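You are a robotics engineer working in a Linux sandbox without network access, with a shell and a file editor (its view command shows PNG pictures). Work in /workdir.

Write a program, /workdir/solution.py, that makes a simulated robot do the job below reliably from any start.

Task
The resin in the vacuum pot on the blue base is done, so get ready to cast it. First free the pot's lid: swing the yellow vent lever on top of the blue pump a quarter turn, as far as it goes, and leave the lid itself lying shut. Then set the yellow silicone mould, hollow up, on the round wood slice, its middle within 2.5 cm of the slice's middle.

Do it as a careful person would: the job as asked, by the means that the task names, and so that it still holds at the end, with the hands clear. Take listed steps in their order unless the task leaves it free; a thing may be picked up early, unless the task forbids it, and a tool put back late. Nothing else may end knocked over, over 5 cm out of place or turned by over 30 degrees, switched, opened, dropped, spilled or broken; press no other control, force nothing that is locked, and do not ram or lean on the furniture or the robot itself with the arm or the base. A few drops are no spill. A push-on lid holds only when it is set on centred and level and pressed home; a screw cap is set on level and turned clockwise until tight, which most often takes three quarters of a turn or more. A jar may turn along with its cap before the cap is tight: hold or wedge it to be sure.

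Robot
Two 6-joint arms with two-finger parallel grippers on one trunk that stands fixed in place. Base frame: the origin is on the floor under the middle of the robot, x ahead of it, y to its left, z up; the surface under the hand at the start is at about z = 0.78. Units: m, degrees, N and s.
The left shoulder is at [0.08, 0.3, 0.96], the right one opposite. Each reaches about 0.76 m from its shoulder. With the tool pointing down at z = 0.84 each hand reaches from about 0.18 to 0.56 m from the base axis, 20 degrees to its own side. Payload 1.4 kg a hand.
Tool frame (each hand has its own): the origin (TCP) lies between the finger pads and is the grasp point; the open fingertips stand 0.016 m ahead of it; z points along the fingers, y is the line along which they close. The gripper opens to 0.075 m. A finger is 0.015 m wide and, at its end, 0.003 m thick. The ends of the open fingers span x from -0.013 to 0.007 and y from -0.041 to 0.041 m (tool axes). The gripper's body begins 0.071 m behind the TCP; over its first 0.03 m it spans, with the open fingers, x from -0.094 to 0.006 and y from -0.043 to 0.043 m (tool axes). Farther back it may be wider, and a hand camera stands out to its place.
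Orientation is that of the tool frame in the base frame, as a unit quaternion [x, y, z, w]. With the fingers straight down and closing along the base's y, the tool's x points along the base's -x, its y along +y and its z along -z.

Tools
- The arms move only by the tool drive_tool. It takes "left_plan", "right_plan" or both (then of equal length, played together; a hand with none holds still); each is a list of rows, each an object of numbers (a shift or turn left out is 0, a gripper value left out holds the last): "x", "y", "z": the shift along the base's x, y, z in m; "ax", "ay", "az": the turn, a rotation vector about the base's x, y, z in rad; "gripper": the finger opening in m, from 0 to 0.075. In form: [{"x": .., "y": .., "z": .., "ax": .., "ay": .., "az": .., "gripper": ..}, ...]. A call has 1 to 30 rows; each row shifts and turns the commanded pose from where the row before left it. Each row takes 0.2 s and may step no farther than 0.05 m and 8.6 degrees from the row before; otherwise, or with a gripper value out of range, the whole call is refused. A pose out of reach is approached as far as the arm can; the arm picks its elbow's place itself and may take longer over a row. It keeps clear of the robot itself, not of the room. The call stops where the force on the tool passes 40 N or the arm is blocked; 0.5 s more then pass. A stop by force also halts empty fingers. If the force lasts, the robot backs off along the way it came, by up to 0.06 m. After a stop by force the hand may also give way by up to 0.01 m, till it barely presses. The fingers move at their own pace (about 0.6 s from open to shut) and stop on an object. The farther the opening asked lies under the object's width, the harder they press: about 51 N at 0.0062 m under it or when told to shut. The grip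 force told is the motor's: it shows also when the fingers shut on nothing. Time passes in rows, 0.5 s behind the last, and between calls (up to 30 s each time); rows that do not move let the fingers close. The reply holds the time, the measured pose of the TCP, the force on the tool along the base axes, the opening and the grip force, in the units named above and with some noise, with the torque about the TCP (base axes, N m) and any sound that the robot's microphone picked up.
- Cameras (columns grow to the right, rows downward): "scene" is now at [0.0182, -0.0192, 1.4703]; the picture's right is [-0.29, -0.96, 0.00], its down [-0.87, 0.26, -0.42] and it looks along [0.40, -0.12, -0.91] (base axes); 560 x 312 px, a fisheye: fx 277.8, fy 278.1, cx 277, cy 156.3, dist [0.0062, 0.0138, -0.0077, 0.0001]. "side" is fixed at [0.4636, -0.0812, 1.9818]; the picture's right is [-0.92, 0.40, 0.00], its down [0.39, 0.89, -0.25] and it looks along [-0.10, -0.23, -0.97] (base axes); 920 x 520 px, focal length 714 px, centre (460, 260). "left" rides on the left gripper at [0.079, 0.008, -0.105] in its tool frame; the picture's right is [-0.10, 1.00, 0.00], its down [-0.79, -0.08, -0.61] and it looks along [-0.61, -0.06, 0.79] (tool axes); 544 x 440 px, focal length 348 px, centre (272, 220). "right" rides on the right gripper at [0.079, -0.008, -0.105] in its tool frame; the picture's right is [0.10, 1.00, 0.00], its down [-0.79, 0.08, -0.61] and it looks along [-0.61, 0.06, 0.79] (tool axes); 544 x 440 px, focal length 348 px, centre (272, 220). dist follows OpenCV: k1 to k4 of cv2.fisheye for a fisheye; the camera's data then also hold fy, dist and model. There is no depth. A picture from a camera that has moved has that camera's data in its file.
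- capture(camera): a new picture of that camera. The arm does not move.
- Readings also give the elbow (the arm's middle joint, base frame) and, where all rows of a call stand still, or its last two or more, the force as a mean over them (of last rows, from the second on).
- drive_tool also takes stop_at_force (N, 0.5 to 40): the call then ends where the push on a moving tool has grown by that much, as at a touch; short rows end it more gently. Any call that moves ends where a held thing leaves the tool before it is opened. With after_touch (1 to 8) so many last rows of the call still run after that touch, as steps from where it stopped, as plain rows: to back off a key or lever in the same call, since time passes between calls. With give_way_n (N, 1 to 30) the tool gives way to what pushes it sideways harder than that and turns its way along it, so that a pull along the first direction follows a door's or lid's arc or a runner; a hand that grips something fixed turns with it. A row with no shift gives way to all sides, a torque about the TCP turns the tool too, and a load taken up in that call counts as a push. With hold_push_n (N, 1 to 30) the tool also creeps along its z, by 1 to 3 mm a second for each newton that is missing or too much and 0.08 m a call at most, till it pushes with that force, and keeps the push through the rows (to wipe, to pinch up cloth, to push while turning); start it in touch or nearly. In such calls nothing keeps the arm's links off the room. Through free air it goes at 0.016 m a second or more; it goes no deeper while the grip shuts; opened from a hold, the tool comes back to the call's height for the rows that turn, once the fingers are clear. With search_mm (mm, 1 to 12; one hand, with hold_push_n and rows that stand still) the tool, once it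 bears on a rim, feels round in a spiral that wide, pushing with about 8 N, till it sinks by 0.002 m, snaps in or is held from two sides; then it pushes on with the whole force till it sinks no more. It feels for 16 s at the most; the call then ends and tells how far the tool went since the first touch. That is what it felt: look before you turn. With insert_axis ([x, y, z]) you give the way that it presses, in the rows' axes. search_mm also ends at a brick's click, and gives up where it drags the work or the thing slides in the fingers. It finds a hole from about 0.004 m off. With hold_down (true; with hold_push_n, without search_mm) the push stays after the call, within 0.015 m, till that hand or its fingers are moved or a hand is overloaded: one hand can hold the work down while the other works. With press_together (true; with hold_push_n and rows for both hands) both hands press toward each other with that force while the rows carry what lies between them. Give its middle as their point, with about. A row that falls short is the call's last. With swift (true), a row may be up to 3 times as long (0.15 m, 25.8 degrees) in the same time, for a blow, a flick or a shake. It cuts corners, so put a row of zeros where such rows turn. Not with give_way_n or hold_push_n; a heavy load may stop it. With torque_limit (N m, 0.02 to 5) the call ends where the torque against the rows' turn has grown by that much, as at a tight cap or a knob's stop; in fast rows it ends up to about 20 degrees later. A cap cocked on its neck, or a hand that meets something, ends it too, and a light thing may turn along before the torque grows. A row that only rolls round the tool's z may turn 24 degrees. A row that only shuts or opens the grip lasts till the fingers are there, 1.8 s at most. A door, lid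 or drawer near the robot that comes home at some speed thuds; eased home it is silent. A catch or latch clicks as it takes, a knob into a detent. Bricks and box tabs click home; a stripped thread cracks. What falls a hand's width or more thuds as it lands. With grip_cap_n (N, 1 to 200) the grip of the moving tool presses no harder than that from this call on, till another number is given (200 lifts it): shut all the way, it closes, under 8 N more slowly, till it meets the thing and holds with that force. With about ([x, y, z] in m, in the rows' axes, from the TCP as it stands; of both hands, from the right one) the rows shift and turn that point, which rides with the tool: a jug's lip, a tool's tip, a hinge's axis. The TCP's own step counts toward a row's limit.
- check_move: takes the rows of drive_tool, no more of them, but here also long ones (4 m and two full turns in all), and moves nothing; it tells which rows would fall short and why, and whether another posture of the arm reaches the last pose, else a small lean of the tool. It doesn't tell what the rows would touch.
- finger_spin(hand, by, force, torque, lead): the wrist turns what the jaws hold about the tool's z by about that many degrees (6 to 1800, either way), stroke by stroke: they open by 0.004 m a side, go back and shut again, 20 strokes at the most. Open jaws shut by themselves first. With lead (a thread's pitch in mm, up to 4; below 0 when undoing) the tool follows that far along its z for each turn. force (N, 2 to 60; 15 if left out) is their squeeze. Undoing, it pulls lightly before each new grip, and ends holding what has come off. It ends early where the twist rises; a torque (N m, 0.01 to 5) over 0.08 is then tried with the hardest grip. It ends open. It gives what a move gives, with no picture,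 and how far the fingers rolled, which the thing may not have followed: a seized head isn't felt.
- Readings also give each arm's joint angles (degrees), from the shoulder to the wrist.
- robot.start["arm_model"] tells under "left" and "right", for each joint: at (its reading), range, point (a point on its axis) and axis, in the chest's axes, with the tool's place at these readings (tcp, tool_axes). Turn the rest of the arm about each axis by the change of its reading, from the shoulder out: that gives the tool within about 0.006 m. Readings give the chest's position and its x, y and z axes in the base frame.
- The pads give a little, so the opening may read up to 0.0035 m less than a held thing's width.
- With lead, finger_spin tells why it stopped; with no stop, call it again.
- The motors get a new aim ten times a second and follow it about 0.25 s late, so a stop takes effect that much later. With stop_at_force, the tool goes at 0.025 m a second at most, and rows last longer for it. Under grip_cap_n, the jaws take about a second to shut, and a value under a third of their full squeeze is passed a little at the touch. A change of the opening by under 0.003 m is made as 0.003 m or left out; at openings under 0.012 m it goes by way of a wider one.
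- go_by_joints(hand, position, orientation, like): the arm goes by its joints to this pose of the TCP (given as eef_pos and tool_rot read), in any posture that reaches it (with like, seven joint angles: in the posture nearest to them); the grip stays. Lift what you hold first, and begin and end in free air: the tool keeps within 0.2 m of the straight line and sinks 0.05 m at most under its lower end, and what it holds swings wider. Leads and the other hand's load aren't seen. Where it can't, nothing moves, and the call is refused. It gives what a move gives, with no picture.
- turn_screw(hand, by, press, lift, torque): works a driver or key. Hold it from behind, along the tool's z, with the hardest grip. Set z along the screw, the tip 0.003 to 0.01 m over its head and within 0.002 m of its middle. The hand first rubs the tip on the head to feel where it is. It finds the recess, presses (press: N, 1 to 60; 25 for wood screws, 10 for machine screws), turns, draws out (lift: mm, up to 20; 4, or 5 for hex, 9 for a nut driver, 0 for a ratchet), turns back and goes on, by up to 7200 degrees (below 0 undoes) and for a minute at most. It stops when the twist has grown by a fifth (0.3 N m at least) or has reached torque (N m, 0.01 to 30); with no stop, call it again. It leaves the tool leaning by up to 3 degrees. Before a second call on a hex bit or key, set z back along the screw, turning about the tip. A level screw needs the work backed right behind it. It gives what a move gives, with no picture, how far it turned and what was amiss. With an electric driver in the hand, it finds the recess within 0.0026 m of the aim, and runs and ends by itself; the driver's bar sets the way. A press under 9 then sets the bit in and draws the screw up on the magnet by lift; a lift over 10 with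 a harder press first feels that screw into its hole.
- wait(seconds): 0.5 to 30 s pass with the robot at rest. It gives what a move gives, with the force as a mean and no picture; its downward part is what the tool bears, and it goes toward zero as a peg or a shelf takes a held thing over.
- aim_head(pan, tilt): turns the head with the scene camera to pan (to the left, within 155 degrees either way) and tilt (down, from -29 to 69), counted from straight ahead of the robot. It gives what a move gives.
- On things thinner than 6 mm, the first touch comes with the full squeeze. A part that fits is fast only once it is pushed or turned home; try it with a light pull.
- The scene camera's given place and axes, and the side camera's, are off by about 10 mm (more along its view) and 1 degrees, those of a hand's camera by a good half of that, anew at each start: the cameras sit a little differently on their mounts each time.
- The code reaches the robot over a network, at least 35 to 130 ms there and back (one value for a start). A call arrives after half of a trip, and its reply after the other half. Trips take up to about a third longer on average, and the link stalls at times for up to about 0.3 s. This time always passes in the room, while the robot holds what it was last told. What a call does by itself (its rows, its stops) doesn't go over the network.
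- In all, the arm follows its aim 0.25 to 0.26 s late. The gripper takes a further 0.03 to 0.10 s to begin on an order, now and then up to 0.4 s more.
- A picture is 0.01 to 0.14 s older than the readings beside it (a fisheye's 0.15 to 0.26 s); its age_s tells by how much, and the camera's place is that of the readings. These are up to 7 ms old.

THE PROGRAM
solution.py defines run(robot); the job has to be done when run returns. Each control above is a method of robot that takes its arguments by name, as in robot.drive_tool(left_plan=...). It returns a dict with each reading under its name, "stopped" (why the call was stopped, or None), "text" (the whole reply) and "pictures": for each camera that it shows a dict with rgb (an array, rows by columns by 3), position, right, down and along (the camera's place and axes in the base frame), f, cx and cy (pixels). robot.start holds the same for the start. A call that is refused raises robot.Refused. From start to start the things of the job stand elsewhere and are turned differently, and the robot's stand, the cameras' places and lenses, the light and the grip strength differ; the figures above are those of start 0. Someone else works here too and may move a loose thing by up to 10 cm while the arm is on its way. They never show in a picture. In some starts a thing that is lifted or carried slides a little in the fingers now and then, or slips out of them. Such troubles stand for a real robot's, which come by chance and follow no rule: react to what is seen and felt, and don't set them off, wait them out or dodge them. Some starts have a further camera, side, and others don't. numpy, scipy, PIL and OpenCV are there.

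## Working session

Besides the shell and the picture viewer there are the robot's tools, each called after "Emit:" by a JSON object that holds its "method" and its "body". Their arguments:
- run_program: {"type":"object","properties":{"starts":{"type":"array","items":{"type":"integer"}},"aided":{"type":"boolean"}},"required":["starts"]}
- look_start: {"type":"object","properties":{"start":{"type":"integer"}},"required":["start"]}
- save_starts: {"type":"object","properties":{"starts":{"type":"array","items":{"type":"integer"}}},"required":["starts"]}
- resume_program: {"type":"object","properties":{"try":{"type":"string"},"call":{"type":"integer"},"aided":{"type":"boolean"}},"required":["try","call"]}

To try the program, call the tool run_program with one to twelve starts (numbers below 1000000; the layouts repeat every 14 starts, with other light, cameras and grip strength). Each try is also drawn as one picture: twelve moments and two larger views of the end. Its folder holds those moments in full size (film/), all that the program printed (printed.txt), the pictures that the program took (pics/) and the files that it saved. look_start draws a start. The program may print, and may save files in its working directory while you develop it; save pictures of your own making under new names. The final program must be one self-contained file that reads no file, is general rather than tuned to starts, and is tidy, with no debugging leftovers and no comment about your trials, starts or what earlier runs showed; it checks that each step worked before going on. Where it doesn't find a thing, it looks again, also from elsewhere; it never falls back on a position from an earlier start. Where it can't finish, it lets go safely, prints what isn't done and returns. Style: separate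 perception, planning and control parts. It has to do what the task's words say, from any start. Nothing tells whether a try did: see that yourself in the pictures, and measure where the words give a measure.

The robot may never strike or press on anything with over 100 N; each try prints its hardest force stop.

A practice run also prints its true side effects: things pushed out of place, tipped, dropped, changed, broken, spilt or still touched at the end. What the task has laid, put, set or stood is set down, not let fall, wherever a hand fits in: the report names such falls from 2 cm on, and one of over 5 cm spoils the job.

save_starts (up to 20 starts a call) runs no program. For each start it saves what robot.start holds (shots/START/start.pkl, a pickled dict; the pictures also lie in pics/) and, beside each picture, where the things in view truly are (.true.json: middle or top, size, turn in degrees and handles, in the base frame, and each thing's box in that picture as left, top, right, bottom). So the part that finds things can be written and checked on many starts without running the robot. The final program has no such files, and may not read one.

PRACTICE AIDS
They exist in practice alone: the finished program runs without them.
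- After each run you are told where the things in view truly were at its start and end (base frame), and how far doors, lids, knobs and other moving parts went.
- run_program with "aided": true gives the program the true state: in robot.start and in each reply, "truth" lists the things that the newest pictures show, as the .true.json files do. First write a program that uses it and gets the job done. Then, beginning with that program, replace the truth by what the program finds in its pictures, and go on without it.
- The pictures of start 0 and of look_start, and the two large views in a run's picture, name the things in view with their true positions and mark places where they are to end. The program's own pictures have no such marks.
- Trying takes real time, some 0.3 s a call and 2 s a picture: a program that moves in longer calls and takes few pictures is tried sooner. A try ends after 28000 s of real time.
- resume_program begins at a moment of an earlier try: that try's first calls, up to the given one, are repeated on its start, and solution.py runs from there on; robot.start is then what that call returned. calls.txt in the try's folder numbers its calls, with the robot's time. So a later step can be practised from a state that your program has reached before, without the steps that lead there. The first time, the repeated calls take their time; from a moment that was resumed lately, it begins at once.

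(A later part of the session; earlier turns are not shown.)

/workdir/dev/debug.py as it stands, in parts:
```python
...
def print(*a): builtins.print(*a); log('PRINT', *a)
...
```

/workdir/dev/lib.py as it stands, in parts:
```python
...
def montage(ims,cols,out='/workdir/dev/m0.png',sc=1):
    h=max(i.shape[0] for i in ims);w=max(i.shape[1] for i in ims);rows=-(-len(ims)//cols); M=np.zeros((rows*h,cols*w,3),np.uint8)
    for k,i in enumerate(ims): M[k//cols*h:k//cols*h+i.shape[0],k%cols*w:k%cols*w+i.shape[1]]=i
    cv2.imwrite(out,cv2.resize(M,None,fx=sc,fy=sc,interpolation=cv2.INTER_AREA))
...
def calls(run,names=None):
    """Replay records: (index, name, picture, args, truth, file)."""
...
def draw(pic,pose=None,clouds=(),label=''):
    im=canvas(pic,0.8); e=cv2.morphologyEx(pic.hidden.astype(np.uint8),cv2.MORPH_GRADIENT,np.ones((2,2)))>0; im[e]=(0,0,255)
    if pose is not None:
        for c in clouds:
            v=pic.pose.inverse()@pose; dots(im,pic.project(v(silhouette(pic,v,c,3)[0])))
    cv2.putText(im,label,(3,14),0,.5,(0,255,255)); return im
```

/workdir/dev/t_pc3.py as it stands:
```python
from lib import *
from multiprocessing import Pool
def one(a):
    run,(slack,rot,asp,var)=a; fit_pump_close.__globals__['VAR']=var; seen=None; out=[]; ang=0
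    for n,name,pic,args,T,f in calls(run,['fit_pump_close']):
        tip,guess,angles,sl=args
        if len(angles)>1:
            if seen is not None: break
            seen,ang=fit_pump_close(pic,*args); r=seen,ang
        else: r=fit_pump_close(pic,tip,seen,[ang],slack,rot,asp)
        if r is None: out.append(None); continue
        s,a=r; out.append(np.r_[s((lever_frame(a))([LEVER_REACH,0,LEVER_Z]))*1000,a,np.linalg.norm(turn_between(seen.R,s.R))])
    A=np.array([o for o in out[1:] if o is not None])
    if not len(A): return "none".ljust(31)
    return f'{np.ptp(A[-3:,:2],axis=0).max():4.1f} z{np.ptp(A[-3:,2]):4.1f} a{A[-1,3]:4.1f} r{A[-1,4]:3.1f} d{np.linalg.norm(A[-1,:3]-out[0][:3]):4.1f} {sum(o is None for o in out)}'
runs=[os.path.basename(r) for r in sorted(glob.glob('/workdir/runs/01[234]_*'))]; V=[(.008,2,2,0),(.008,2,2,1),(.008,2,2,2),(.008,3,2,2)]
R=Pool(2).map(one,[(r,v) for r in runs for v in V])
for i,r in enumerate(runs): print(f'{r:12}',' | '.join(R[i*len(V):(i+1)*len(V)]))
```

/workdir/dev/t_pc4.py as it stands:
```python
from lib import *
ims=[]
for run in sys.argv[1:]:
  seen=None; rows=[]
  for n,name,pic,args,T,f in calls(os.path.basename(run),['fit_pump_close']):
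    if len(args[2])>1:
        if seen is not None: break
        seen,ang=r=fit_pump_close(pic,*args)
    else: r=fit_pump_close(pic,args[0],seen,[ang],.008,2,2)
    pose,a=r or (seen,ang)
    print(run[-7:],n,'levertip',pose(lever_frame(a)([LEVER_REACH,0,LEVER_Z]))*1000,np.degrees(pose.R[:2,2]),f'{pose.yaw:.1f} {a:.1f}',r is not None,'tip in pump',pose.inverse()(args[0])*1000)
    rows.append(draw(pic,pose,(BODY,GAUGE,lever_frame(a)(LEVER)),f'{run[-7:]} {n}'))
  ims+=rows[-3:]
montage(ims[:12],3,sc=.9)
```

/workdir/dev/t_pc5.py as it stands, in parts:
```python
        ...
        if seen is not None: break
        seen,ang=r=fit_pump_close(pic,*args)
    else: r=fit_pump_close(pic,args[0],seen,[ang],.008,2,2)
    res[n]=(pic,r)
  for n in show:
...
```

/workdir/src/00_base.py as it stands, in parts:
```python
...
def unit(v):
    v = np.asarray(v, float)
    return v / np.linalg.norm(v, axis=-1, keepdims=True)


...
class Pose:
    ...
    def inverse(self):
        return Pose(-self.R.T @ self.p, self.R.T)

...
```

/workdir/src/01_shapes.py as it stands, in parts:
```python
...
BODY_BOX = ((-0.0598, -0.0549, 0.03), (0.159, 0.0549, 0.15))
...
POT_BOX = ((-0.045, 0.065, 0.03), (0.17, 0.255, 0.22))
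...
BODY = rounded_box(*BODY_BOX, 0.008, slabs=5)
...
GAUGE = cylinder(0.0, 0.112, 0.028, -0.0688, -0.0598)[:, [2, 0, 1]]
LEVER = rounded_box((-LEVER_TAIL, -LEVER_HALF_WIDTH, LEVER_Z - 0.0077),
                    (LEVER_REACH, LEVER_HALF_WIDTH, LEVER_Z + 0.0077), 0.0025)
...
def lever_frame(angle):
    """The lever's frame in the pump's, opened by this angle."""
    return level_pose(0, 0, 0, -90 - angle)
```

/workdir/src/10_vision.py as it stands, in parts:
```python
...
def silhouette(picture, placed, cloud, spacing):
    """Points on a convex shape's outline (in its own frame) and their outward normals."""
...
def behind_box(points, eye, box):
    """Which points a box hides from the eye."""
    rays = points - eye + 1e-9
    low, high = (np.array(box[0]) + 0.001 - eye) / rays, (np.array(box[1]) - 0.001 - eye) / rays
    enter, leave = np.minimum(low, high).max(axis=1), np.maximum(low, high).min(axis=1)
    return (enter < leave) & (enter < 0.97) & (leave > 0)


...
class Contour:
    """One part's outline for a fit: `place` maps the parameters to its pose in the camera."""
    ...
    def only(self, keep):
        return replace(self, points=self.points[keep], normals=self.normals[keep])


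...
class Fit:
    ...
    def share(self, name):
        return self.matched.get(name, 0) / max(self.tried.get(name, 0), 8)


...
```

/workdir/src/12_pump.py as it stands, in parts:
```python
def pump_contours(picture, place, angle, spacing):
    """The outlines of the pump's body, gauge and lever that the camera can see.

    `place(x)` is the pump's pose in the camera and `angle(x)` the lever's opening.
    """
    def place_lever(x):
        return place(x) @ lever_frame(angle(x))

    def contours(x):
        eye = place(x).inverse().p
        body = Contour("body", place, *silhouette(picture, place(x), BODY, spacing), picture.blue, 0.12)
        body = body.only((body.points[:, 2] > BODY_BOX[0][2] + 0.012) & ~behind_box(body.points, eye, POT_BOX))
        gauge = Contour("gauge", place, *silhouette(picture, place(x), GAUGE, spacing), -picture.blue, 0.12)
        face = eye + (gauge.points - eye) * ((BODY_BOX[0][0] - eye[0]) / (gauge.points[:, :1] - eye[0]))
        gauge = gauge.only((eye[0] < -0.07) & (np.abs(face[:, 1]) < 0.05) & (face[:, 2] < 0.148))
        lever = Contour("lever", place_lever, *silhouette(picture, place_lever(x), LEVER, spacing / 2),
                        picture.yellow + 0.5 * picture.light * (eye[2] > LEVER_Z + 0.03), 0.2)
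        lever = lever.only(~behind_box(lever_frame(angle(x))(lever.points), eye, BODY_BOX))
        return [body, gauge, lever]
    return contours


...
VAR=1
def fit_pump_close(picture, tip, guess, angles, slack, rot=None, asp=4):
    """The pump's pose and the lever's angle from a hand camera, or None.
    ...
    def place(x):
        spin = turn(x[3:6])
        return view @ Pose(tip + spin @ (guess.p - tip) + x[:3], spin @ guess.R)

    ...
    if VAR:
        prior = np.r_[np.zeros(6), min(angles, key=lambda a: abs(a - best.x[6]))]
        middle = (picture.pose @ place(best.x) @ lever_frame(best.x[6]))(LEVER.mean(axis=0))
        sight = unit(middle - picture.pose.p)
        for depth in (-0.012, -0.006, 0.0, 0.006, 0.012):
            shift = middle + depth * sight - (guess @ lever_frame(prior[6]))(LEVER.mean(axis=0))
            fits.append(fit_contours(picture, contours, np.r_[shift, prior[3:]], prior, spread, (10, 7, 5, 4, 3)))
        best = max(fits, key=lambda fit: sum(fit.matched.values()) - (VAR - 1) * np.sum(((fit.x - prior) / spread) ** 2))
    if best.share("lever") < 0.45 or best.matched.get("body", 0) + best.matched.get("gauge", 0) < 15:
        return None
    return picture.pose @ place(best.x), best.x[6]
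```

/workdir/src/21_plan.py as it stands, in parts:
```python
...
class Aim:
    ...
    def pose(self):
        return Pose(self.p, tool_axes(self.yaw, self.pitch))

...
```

View /workdir/dev/m0.png

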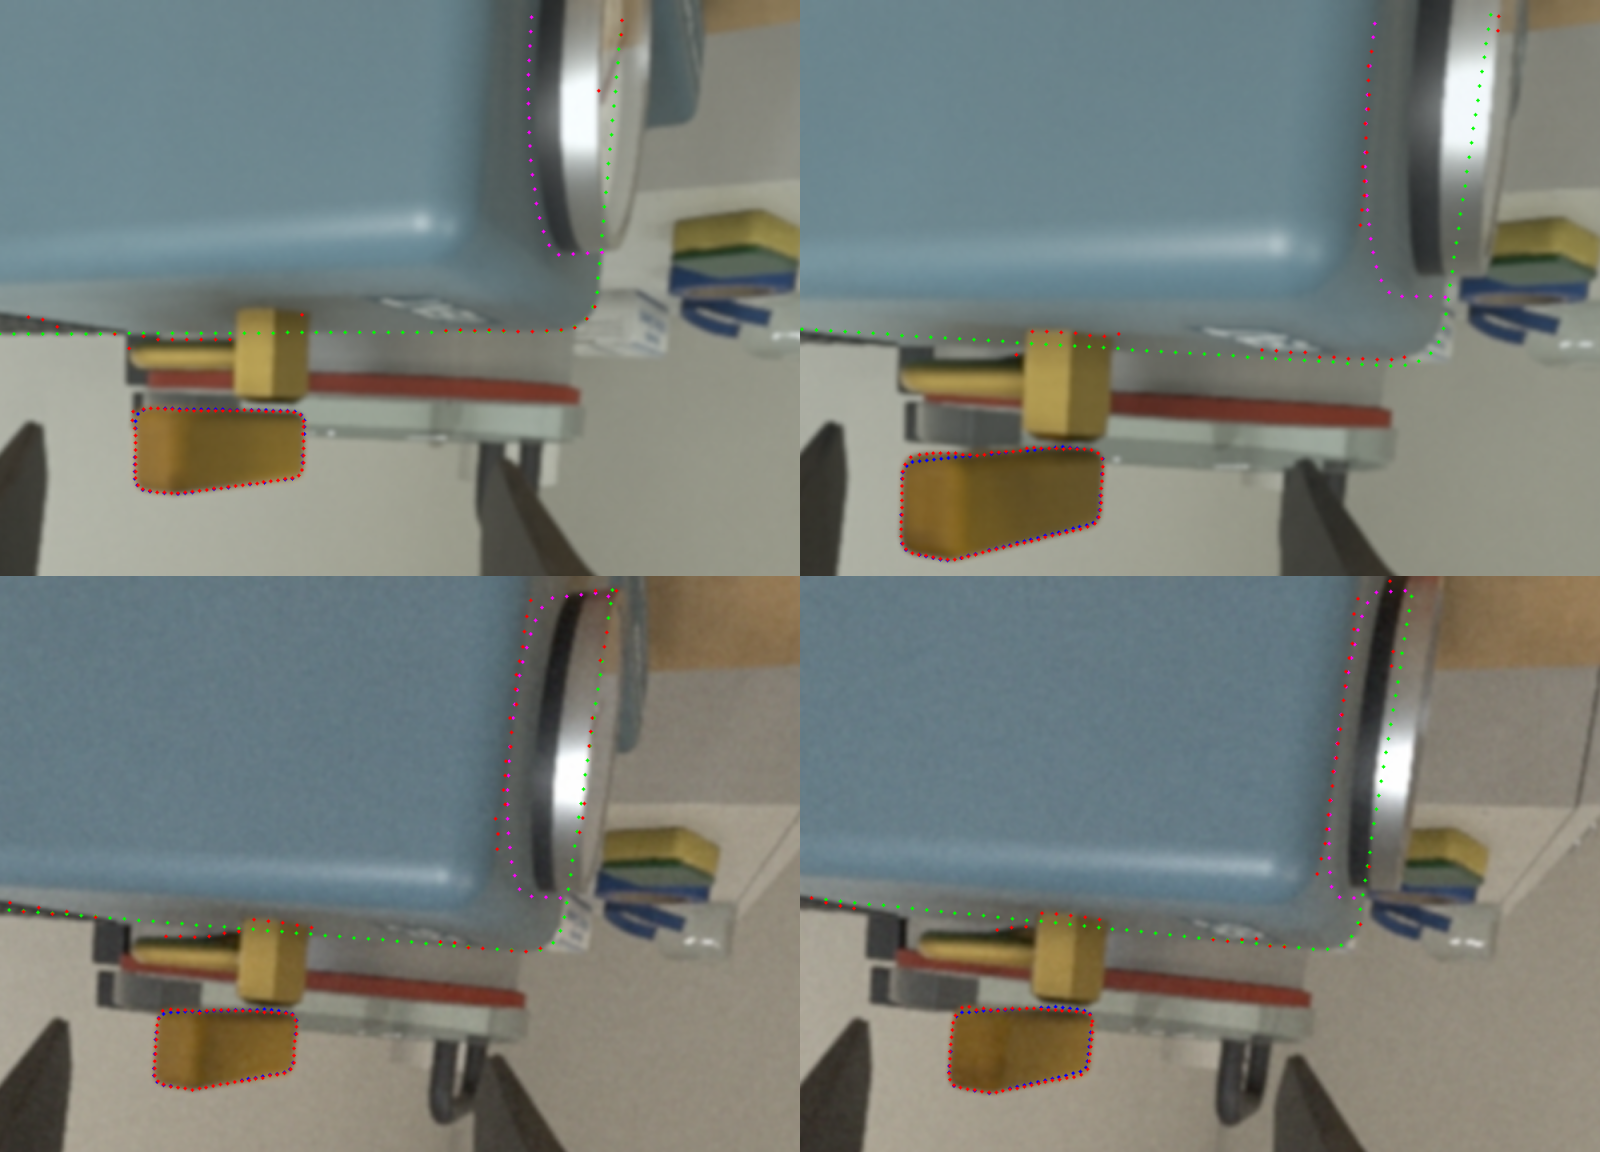

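```bash
cd /workdir && python - <<'E'
s=open('src/12_pump.py').read()
a=s.index("    if VAR:"); b=s.index('    if best.share("lever") < 0.45')
s=s[:a]+s[b:]
s=s.replace("VAR=1\n","VAR=0.3\n")
old=s[s.index("        eye = place(x).inverse().p"):s.index('        lever = Contour("lever"')]
new='''        eye = place(x).inverse().p
        body = Contour("body", place, *silhouette(picture, place(x), BODY, spacing), picture.blue, 0.12)
        body = body.only((body.points[:, 2] > BODY_BOX[0][2] + 0.012) & ~behind_box(body.points, eye, POT_BOX)
                         & ~glancing(body.points, eye))
        gauge = Contour("gauge", place, *silhouette(picture, place(x), GAUGE, spacing), -picture.blue, 0.12)
        face = eye + (gauge.points - eye) * ((BODY_BOX[0][0] - eye[0]) / (gauge.points[:, :1] - eye[0]))
        gauge = gauge.only((eye[0] < -0.07) & (np.abs(face[:, 1]) < 0.05) & (face[:, 2] < 0.148) & ~glancing(face, eye))
'''
s=s.replace(old,new)
s=s.replace("def pump_contours(",'''def glancing(points, eye):
    """Which points lie on the body's front or top where the eye sees that too flatly to show its colour."""
    sight = unit(eye - points)
    front = (points[:, 0] < BODY_BOX[0][0] + 0.008) & (np.abs(sight[:, 0] + VAR/2-.02) < VAR/2+.02)
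    top = (points[:, 2] > BODY_BOX[1][2] - 0.008) & (np.abs(sight[:, 2] - VAR/2+.02) < VAR/2+.02)
    return front | top


def pump_contours(''')
s=s.replace('best.matched.get("body", 0) + best.matched.get("gauge", 0) < 15','(len(angles) > 1 and best.matched.get("body", 0) + best.matched.get("gauge", 0) < 15)')
open('src/12_pump.py','w').write(s)
s=open('dev/t_pc3.py').read()
s=s.replace("V=[(.008,2,2,0),(.008,2,2,1),(.008,2,2,2),(.008,3,2,2)]","V=[(.008,2,2,-.04),(.008,2,2,.2),(.008,2,2,.3),(.008,2,2,.4)]")
open('dev/t_pc3.py','w').write(s)
E
cd dev; time python t_pc3.py;  python t_pc4.py 013_start11 013_start13 013_start9
```

```text
start11 7 levertip [ 515.327 -615.672  959.367] [0.391 1.786] -42.0 1.5 True tip in pump [   6.43  -115.04   245.864]
start11 10 levertip [ 520.29  -613.155  958.806] [-0.908  2.201] -43.3 1.1 True tip in pump [ -4.736 -80.557 178.721]
start11 15 levertip [ 523.732 -611.175  959.137] [-0.441  1.87 ] -42.2 1.4 True tip in pump [  2.882 -64.411 175.357]
start11 19 levertip [ 523.578 -611.131  958.686] [-0.616  2.037] -42.3 1.5 True tip in pump [  6.547 -60.192 179.036]
start11 24 levertip [ 523.997 -612.368  958.566] [-0.318  1.737] -42.1 1.2 True tip in pump [ 20.533 -35.469 172.643]
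start11 29 levertip [ 524.058 -612.427  959.147] [-0.235  1.853] -42.0 1.0 True tip in pump [ 31.734 -21.089 175.659]
start11 34 levertip [ 523.225 -612.662  958.433] [-0.136  1.591] -43.0 0.3 True tip in pump [ 33.559 -13.765 175.666]
start13 7 levertip [ 585.358 -549.624  966.203] [-1.179  1.276] -44.5 1.3 True tip in pump [ -0.278 -73.162 240.541]
start13 10 levertip [ 585.114 -548.528  965.102] [-1.544  1.17 ] -45.1 0.8 True tip in pump [ -3.689 -79.36  171.712]
start13 15 levertip [ 586.367 -545.936  964.191] [-1.566  1.104] -44.3 1.3 True tip in pump [ 10.293 -58.764 179.627]
start13 18 levertip [ 585.001 -547.512  963.288] [-1.547  1.052] -44.4 1.3 True tip in pump [ 18.999 -45.475 180.848]
start13 23 levertip [ 585.911 -546.684  964.798] [-1.671  1.091] -44.3 1.2 True tip in pump [ 12.678 -52.277 177.343]
start13 28 levertip [ 586.063 -546.216  963.366] [-1.427  0.97 ] -44.2 1.1 True tip in pump [ 20.669 -31.302 171.618]
start13 36 levertip [ 585.879 -547.024  964.81 ] [-1.603  0.9  ] -44.3 1.2 True tip in pump [ 20.303 -35.755 170.011]
start13 41 levertip [ 587.694 -547.847  965.63 ] [-1.545  1.24 ] -44.1 0.9 True tip in pump [ 17.376 -39.286 171.333]
_start9 6 levertip [ 513.108 -542.921  957.971] [ 1.065 -0.231] -43.9 2.2 True tip in pump [  -3.335 -107.105  245.903]
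_start9 9 levertip [ 517.232 -542.693  955.326] [ 0.361 -0.192] -44.9 1.6 True tip in pump [ -2.058 -81.261 182.575]
_start9 13 levertip [ 519.605 -540.155  955.098] [ 0.413 -0.164] -43.9 1.9 True tip in pump [  8.34  -61.881 178.44 ]
_start9 17 levertip [ 519.913 -539.876  955.648] [ 0.452 -0.252] -43.8 1.9 True tip in pump [ 13.593 -53.044 179.063]
_start9 21 levertip [ 520.116 -540.972  955.994] [ 0.809 -0.497] -43.7 1.7 True tip in pump [ 19.606 -30.135 172.639]multiprocessing.pool.RemoteTraceback: 
"""
Traceback (most recent call last):
  File "/workdir/dev/t_pc3.py", line 9, in one
    seen,ang=fit_pump_close(pic,*args); r=seen,ang
    ^^^^^^^^
TypeError: cannot unpack non-iterable NoneType object
"""

The above exception was the direct cause of the following exception:

Traceback (most recent call last):
  File "/workdir/dev/t_pc3.py", line 17, in <module>
    R=Pool(2).map(one,[(r,v) for r in runs for v in V])
TypeError: cannot unpack non-iterable NoneType object

real	0m18.300s
user	0m30.213s
sys	0m0.419s
```

```bash
cd /workdir/dev && python - <<'E'
s=open('t_pc3.py').read()
s=s.replace("seen,ang=fit_pump_close(pic,*args); r=seen,ang","r=fit_pump_close(pic,*args)\n            if r is None: return 'VIEWNONE'.ljust(37)\n            seen,ang=r")
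s=s.replace("return f'{np.ptp","return f'v{out[0][3]:4.1f} {np.ptp").replace("V=[(.008,2,2,-.04),(.008,2,2,.2),(.008,2,2,.3),(.008,2,2,.4)]","V=[(.008,2,2,.15),(.008,2,2,.2),(.008,2,2,.25),(.008,2,2,.3)]")
open('t_pc3.py','w').write(s)
E
time python t_pc3.py
```

```text
012_start0   v 0.9  0.4 z 1.2 a 1.1 r0.7 d 5.3 0 | v 0.9  0.5 z 1.2 a 1.1 r0.7 d 5.4 0 | v 0.9  0.5 z 1.2 a 1.1 r0.7 d 5.4 0 | v 1.1  0.5 z 1.2 a 1.2 r0.7 d 5.5 0
012_start1   v 0.3  2.2 z 1.2 a 0.0 r1.9 d12.8 0 | v 0.3  2.2 z 1.2 a 0.0 r1.9 d12.8 0 | v 0.3  2.2 z 1.2 a 0.0 r1.9 d12.8 0 | v-1.0  2.2 z 1.2 a-0.1 r2.1 d13.5 0
012_start10  v-5.7  2.3 z 1.0 a 0.3 r2.2 d 4.2 1 | v-6.2  2.3 z 1.0 a 0.3 r2.2 d 4.4 1 | v-7.2  2.4 z 1.0 a 0.0 r2.3 d 4.3 1 | v-7.3  2.5 z 1.1 a 0.0 r2.2 d 4.4 1
012_start3   v-0.8  5.1 z 1.9 a 0.3 r3.0 d13.2 0 | v-0.8  5.0 z 2.0 a 0.4 r3.0 d13.3 0 | v-1.7  5.0 z 2.0 a 0.2 r2.8 d13.6 0 | v-0.9  4.9 z 2.0 a 0.3 r2.9 d13.3 0
013_start11  v-0.2  3.0 z 0.7 a-0.4 r0.6 d 5.3 0 | v 1.0  0.7 z 0.7 a-0.1 r1.1 d 7.7 0 | v 1.2  1.0 z 0.8 a 0.2 r1.1 d 7.8 0 | v 1.5  0.8 z 0.7 a 0.3 r1.1 d 8.5 0
013_start12  v-9.6  3.4 z 1.0 a-2.3 r1.7 d 7.4 2 | v-9.6  3.4 z 1.0 a-2.3 r1.7 d 7.4 2 | v-6.2  9.2 z 1.9 a-5.7 r1.3 d 8.4 0 | v-7.3  9.6 z 2.6 a-6.6 r2.0 d 8.6 0
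013_start13  v 0.2  3.1 z 2.6 a 1.3 r3.2 d 2.5 0 | v 0.2  3.4 z 2.7 a 1.3 r3.2 d 2.7 0 | v 1.1  1.8 z 2.3 a 0.7 r0.5 d 2.5 0 | v 1.3  1.8 z 2.3 a 0.9 r0.5 d 3.0 0
013_start15  v 1.1  3.0 z 2.6 a 0.4 r1.7 d11.8 0 | v 1.1  3.0 z 2.6 a 0.4 r1.7 d11.8 0 | v 1.1  3.0 z 2.6 a 0.4 r1.7 d11.8 0 | v-4.0  2.5 z 2.8 a-0.5 r4.1 d10.7 0
013_start2   v 0.5  2.9 z 0.8 a 1.4 r2.6 d 7.8 0 | v 1.1  3.2 z 0.7 a 0.7 r0.4 d 8.5 0 | v 1.1  3.1 z 0.8 a 0.7 r0.4 d 8.6 0 | v 1.0  3.3 z 0.7 a 0.5 r0.4 d 8.4 0
013_start3   v-1.0  4.4 z 1.8 a 0.5 r3.0 d13.9 0 | v-0.4  4.4 z 1.9 a 0.6 r3.0 d13.6 0 | v-0.8  4.3 z 1.8 a 0.4 r2.9 d13.6 0 | v-1.2  4.2 z 1.7 a 0.2 r2.7 d13.7 0
013_start4   v-4.9  5.3 z 2.8 a-2.9 r2.7 d14.5 0 | v-4.9  5.4 z 2.9 a-3.0 r2.6 d14.7 0 | v-7.4  4.8 z 2.7 a-5.3 r2.6 d14.0 0 | v-10.6  4.4 z 2.0 a-9.6 r2.6 d12.3 0
013_start5   v-3.0  3.9 z 0.2 a-0.7 r1.7 d 8.4 0 | v-3.0  4.0 z 0.3 a-1.4 r1.9 d 8.6 0 | v-2.7  4.1 z 0.2 a-1.2 r1.8 d 8.4 0 | v-6.1  3.5 z 1.2 a-2.7 r3.5 d10.2 0
013_start6   v-3.3  5.8 z 1.3 a-1.4 r2.9 d11.1 0 | v-3.3  5.6 z 1.2 a-1.4 r2.9 d11.1 0 | v-4.0  5.4 z 1.1 a-1.7 r3.1 d11.0 0 | v-6.8  4.5 z 0.6 a-2.9 r4.4 d10.9 0
013_start7   v 0.6  1.3 z 1.7 a 0.5 r0.3 d 3.1 0 | v 1.1  1.2 z 1.7 a 0.9 r0.4 d 4.2 0 | v 1.1  1.2 z 1.7 a 0.9 r0.4 d 4.2 0 | v 1.1  1.2 z 1.7 a 0.9 r0.4 d 4.3 0
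013_start8   v-8.0  8.0 z 5.0 a-3.1 r1.0 d 8.0 0 | v-8.0  5.6 z 2.5 a-1.7 r0.2 d 9.6 0 | v-8.1  5.3 z 2.2 a-2.4 r0.5 d 9.8 0 | v-9.8  7.1 z 4.3 a-5.0 r1.3 d 7.9 0
013_start9   v 0.3  2.1 z 0.6 a 0.2 r0.3 d 3.1 0 | v 0.1  1.2 z 0.9 a 0.1 r0.3 d 3.0 0 | v 1.4  1.1 z 0.9 a 1.1 r0.3 d 6.4 0 | v 2.2  1.1 z 0.9 a 1.7 r0.5 d 7.5 0
014_start15  v 0.0  2.1 z 2.9 a 0.2 r1.7 d11.6 0 | v 0.0  2.1 z 2.9 a 0.2 r1.7 d11.6 0 | v 0.0  2.1 z 2.9 a 0.2 r1.7 d11.6 0 | v 0.7  2.2 z 2.8 a 0.3 r1.8 d12.4 0
014_start4   v-7.6  1.6 z 0.1 a-5.7 r2.3 d12.7 0 | v-7.6  1.7 z 0.1 a-5.7 r2.3 d12.7 0 | v-6.3  2.2 z 0.9 a-4.2 r2.7 d14.1 0 | v-11.0  3.8 z 2.3 a-10.1 r2.6 d12.3 0
real	0m24.326s
user	0m46.403s
sys	0m0.668s
```

```bash
cd /workdir && sed -i 's/^VAR=0.3/VAR=0.2/' src/12_pump.py && cd dev && cat > t_pc6.py <<'E'
from lib import *
ims=[]
for run in [os.path.basename(r) for r in sorted(glob.glob('/workdir/runs/01[234]_*'))]:
  o=[]
  for n,name,pic,args,T,f in calls(run,['fit_pump_close']):
    if len(args[2])==1: continue
    r=fit_pump_close(pic,*args); pose,a=r or (args[1],0)
    o.append(f"{T['vent valve']['now']}:{a:.1f} yaw {pose.yaw:.1f} up {np.degrees(pose.R[:2,2]).round(1)} {r is not None}")
    if run in sys.argv[1:]: ims.append(draw(pic,pose,(BODY,GAUGE,lever_frame(a)(LEVER)),f'{run[-7:]} {n}'))
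  print(run,' | '.join(o))
montage(ims[:6],3,sc=1)
E
python t_pc6.py 013_start12 013_start8 013_start4
```

```text
012_start0 0.0:0.9 yaw -42.6 up [-0.2  3.4] True | 90.0:89.2 yaw -42.7 up [-0.   3.5] True
012_start1 0.0:0.3 yaw 90.0 up [ 3.  -1.7] True | 90.0:89.5 yaw 91.3 up [ 3.2 -1.5] True
012_start10 0.0:-6.2 yaw 1.9 up [-2.4  1.3] True | 90.0:89.5 yaw 2.2 up [-1.8  2.3] True
012_start3 0.0:-0.8 yaw -0.1 up [-4.8  1.8] True | 90.0:89.5 yaw -0.1 up [-4.7  2.2] True
013_start11 0.0:1.0 yaw -42.3 up [0.3 1.9] True | 90.0:89.0 yaw -42.3 up [0.6 2.1] True
013_start12 0.0:-9.6 yaw -1.5 up [ 0.5 -0.3] True | 0.0:-6.7 yaw -1.3 up [ 0.5 -0.4] True | 90.0:88.9 yaw -1.0 up [ 1.1 -0. ] True
013_start13 0.0:0.2 yaw -45.0 up [-1.4  1.3] True | 90.0:89.9 yaw -44.6 up [-1.2  1.4] True
013_start15 0.0:1.1 yaw 92.0 up [ 3.4 -1.1] True | 73.8:73.5 yaw 91.8 up [ 3.2 -1. ] True | 90.0:89.3 yaw 91.9 up [ 3.2 -1. ] True
013_start2 0.0:1.1 yaw -48.1 up [ 2.9 -5.3] True | 90.0:89.8 yaw -48.4 up [ 3.1 -5.2] True
013_start3 0.0:-0.4 yaw -0.1 up [-4.7  1.8] True | 90.0:89.2 yaw -0.1 up [-4.6  2.2] True
013_start4 0.0:-4.9 yaw -1.3 up [1.8 0.9] True | 53.8:52.6 yaw -1.0 up [1.9 1. ] True | 90.0:90.1 yaw -1.1 up [1.9 1.1] True
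013_start5 0.0:-3.0 yaw -1.5 up [-1.  -2.8] True | 90.0:90.2 yaw -1.2 up [-0.8 -2.5] True
013_start6 0.0:-3.3 yaw -2.2 up [ 0.  -0.7] True | 90.0:89.6 yaw -2.0 up [ 0.2 -0.4] True
013_start7 0.0:1.1 yaw -47.5 up [ 1.7 -1.6] True | 90.0:88.7 yaw -47.9 up [ 1.8 -1.5] True
013_start8 0.0:-8.0 yaw 0.6 up [-2.4 -1.7] True | 90.0:89.6 yaw 1.3 up [-1.8 -1.1] True
013_start9 0.0:0.1 yaw -45.1 up [ 0.7 -0. ] True | 90.0:89.2 yaw -44.6 up [1.2 0.2] True
014_start15 0.0:0.0 yaw 92.1 up [ 3.5 -1.1] True | 90.0:89.5 yaw 91.9 up [ 3.2 -1. ] True
014_start4 0.0:-7.6 yaw -1.5 up [1.6 0.8] True | 90.0:90.3 yaw -1.0 up [1.9 1.1] True
```

View /workdir/dev/m0.png

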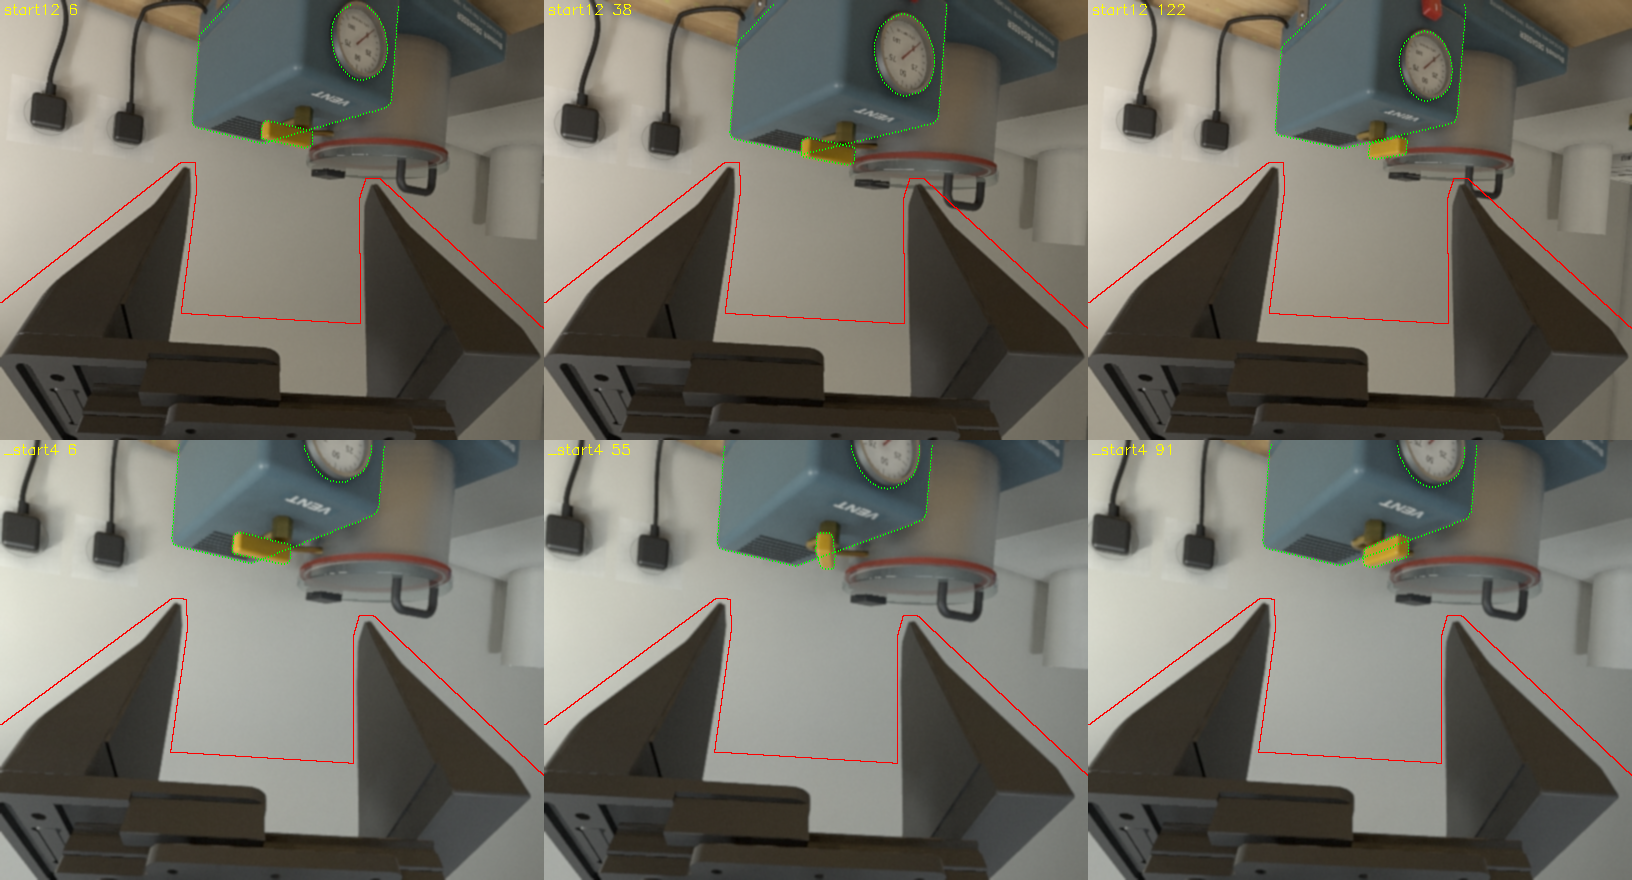

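```bash
cd /workdir && grep -v "fit_pump_close\|look right" runs/013_start12/log.txt | cut -c1-190 | sed -n 1,75p
```

```text
[3] find_pump [773.7  57.3 780. ] yaw -0.4 up [0. 0.]
[3] plan_push Push(side='right', yaw=40, pitch=0)
[6]   tip in pump [-120.5 -153.   250.3] angle -9.6
[6] plan_push Push(side='right', yaw=42, pitch=0)
[7]   settled miss [ 2.8 -0.  -0.6] bias [0. 0. 0.] F [-7.4 -3.   1.8] lever 0.0
[9]   tip in pump [-16.7 -75.7 175. ] angle 0.2
[11]   settled miss [-0.3 -0.  -0.4] bias [ 0.   2.9 -7.2] F [-2.2 -0.8  0.8] lever 0.0
[13]   tip in pump [  2.1 -64.9 174.5] angle 0.7
[14]   settled miss [-0.7 -1.1 -0.7] bias [ 0.   2.9 -7.2] F [-13.8  -5.7   1.4] lever 0.0
[16]   tip in pump [  1.3 -59.1 176.1] angle 1.0
[17] TEXT ['right hand out of reach, approached as far as the arm can: row 7 (row 7: the arm is stretched; short by 0.004 m and 0.0 degrees)']
[18] TEXT ['right hand out of reach, approached as far as the arm can: row 1 (row 1: the arm is stretched; short by 0.004 m and 0.0 degrees)']
[19] TEXT ['right hand out of reach, approached as far as the arm can: row 1 (row 1: the arm is stretched; short by 0.009 m and 0.0 degrees)']
[20] TEXT ['right hand out of reach, approached as far as the arm can: row 1 (row 1: the arm is stretched; short by 0.005 m and 0.0 degrees)']
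[21] TEXT ['right hand out of reach, approached as far as the arm can: row 1 (row 1: the arm is stretched; short by 0.005 m and 0.0 degrees)']
[22] TEXT ['right hand out of reach, approached as far as the arm can: row 1 (row 1: the arm is stretched; short by 0.005 m and 0.0 degrees)']
[25]   settled miss [ 3.4 -0.2 -9.9] bias [30.  27.5 -8.4] F [-3.7 -2.6  6.6] lever 0.0
[30] TEXT ['right hand out of reach, approached as far as the arm can: row 1 (row 1: joint 3 at its end (1 is at the shoulder); short by 0.006 m and 0.0 degrees)']
[32] PRINT Setback: the hand's camera does not show the pump clearly.
[35] find_pump [774.2  57.5 780. ] yaw -0.4 up [0. 0.]
[35] plan_push Push(side='right', yaw=40, pitch=0)
[38]   tip in pump [-107.7 -140.7  228.7] angle -6.7
[38] plan_push Push(side='right', yaw=42, pitch=0)
[42]   settled miss [-7.1 -2.3  9.3] bias [  0.  -11.7  30. ] F [ 2.3  1.3 -3.5] lever 0.0
[44]   tip in pump [ -9.3 -73.6 165.2] angle 0.3
[48]   settled miss [0.7 0.1 9.9] bias [-9.  -8.5 30. ] F [ 2.3  1.3 -2.7] lever 0.0
[50]   tip in pump [  4.4 -62.9 166.6] angle 0.5
[51]   settled miss [0.3 0.3 8.7] bias [-9.  -8.5 30. ] F [ 4.5  0.7 -1.4] lever 0.0
[53]   tip in pump [  2.8 -59.1 168.3] angle 0.6
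[54]   settled miss [0.8 1.4 2.1] bias [-9.  -8.5 30. ] F [5.1 1.6 0.4] lever 0.0
[56]   tip in pump [ 18.4 -45.4 154.6] angle 0.7
[58] TEXT ['right hand out of reach, approached as far as the arm can: row 1 (row 1: the arm is stretched; short by 0.004 m and 0.0 degrees)']
[59] TEXT ['right hand out of reach, approached as far as the arm can: row 1 (row 1: the arm is stretched; short by 0.007 m and 0.0 degrees)']
[60] TEXT ['right hand out of reach, approached as far as the arm can: row 1 (row 1: the arm is stretched; short by 0.004 m and 0.0 degrees)']
[61] TEXT ['right hand out of reach, approached as far as the arm can: row 1 (row 1: the arm is stretched; short by 0.004 m and 0.0 degrees)']
[62] TEXT ['right hand out of reach, approached as far as the arm can: row 1 (row 1: the arm is stretched; short by 0.004 m and 0.0 degrees)']
[64] TEXT ['right hand out of reach, approached as far as the arm can: row 1 (row 1: the arm is stretched; short by 0.007 m and 0.0 degrees)']
[65]   settled miss [ 2.7  0.9 -9.8] bias [19.4 11.3 26. ] F [-5.8 -3.   2. ] lever 0.0
[67]   tip in pump [ 20.6 -41.3 186.9] angle 1.2
[70] TEXT ['right hand out of reach, approached as far as the arm can: row 1 (row 1: the arm is stretched; short by 0.007 m and 0.0 degrees)']
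[72] TEXT ['right hand out of reach, approached as far as the arm can: row 1 (row 1: the arm is stretched; short by 0.006 m and 0.0 degrees)']
[76]   settled miss [ 0.8  0.9 -0. ] bias [30.  11.3 20. ] F [ 0.3 -1.4 -0.9] lever 0.0
[78]   tip in pump [ 18.2 -42.5 171.3] angle 0.7
[79] TEXT ['right hand out of reach, approached as far as the arm can: row 1 (row 1: the arm is stretched; short by 0.003 m and 0.0 degrees)']
[88]   settled miss [  5.5  -1.1 -35. ] bias [30.  19.7 30. ] F [-5.2 -3.8  2.2] lever 0.0
[91]   settled miss [  2.    1.4 -10.8] bias [30.  23.4 15. ] F [-4.  -2.6  1.5] lever 3.1
[93]   settled miss [ 1.1  1.1 -3.2] bias [30.  23.4 10.4] F [3.5 0.1 0.5] lever 6.1
[94]   settled miss [-1.7  1.5 -1.3] bias [30.  23.4 10.4] F [6.5 1.3 0.3] lever 7.4
[99]   settled miss [0.3 2.7 4.4] bias [30.  23.4 25.4] F [ 2.6  1.1 -2.2] lever 14.9
[101]   settled miss [-0.4  2.9  3.8] bias [30.  27.  29.6] F [ 8.8  2.4 -3.9] lever 19.0
[102]   settled miss [-1.3  4.   3.3] bias [30.  27.  29.6] F [17.2  6.3 -3.3] lever 23.1
[104]   settled miss [-2.1  4.1  3.6] bias [30. 30. 30.] F [ 9.6  1.9 -3.7] lever 28.5
[105]   settled miss [-2.2  1.5  2.4] bias [30. 30. 30.] F [16.   5.7 -2.8] lever 37.8
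[106]   settled miss [ 0.  -2.9  1.3] bias [30. 30. 30.] F [ 8.7  2.6 -1.5] lever 51.8
[107]   settled miss [-1.6 -0.9  1. ] bias [30. 30. 30.] F [13.2  4.9 -1.4] lever 52.5
[108]   settled miss [-2.1  0.7  1.2] bias [30. 30. 30.] F [ 7.5  2.4 -1.3] lever 55.5
[109]   settled miss [-3.4  3.2  0.8] bias [30. 30. 30.] F [10.1  3.  -1.4] lever 55.7
[111]   settled miss [1.3 0.8 0.3] bias [25.7 30.  30. ] F [ 9.1  3.2 -2.1] lever 73.4
[112]   settled miss [1.9 1.6 0.6] bias [25.7 30.  30. ] F [ 3.7 -0.3 -1.4] lever 79.0
[113]   settled miss [2.5 2.1 0.5] bias [25.7 30.  30. ] F [-3.6 -4.1 -1.8] lever 84.1
[114]   settled miss [2.9 2.7 0.1] bias [25.7 30.  30. ] F [-7.  -6.6 -1. ] lever 90.0
[117]   settled miss [ 1.1  8.2 -2.5] bias [25.7 30.  21.9] F [-14.8 -11.8   2.5] lever 90.0
[122]   tip in pump [-151.8 -161.8  236.8] angle 88.9
[126] find_mould [326.4 148.6 767.9] yaw 68.3 up [0.1 0.1]
[126] find_slice [435.6 174.6 777.8] yaw -0.3 up [-0.   0.1]
[126] plan_pick left ; Aim [321.6 146.6 796.1] 68 85
[130] look left tip [322.  147.4 873.5] q0.97 t=158.0 lever 90.0 mould [0.302, 0.163, 0.788] 162.0 tilt 0
[130] find_mould [307.6 156.5 782.9] yaw 70.2 up [0.6 2.7]
[130]   tip in mould [-10.1 -17.2  89.9]
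[130] shows_hollow True
[132]   settled miss [-0.8 -0.3 -0.3] bias [ 0.   1.7 -2.1] F [ 0.  -0.5  1.3] lever 90.0
[134] look left tip [310.  163.  816.8] q0.97 t=162.1 lever 90.0 mould [0.302, 0.163, 0.788] 162.0 tilt 0
[134] find_mould [305.2 157.7 783.2] yaw 70.0 up [0.2 2.6]
[134]   tip in mould [ 3.2 -3.1 33.6]
[135]   settled miss [-1.8 -1.1 -1. ] bias [ 0.   1.7 -2.1] F [0.6 0.6 1.8] lever 90.0
```

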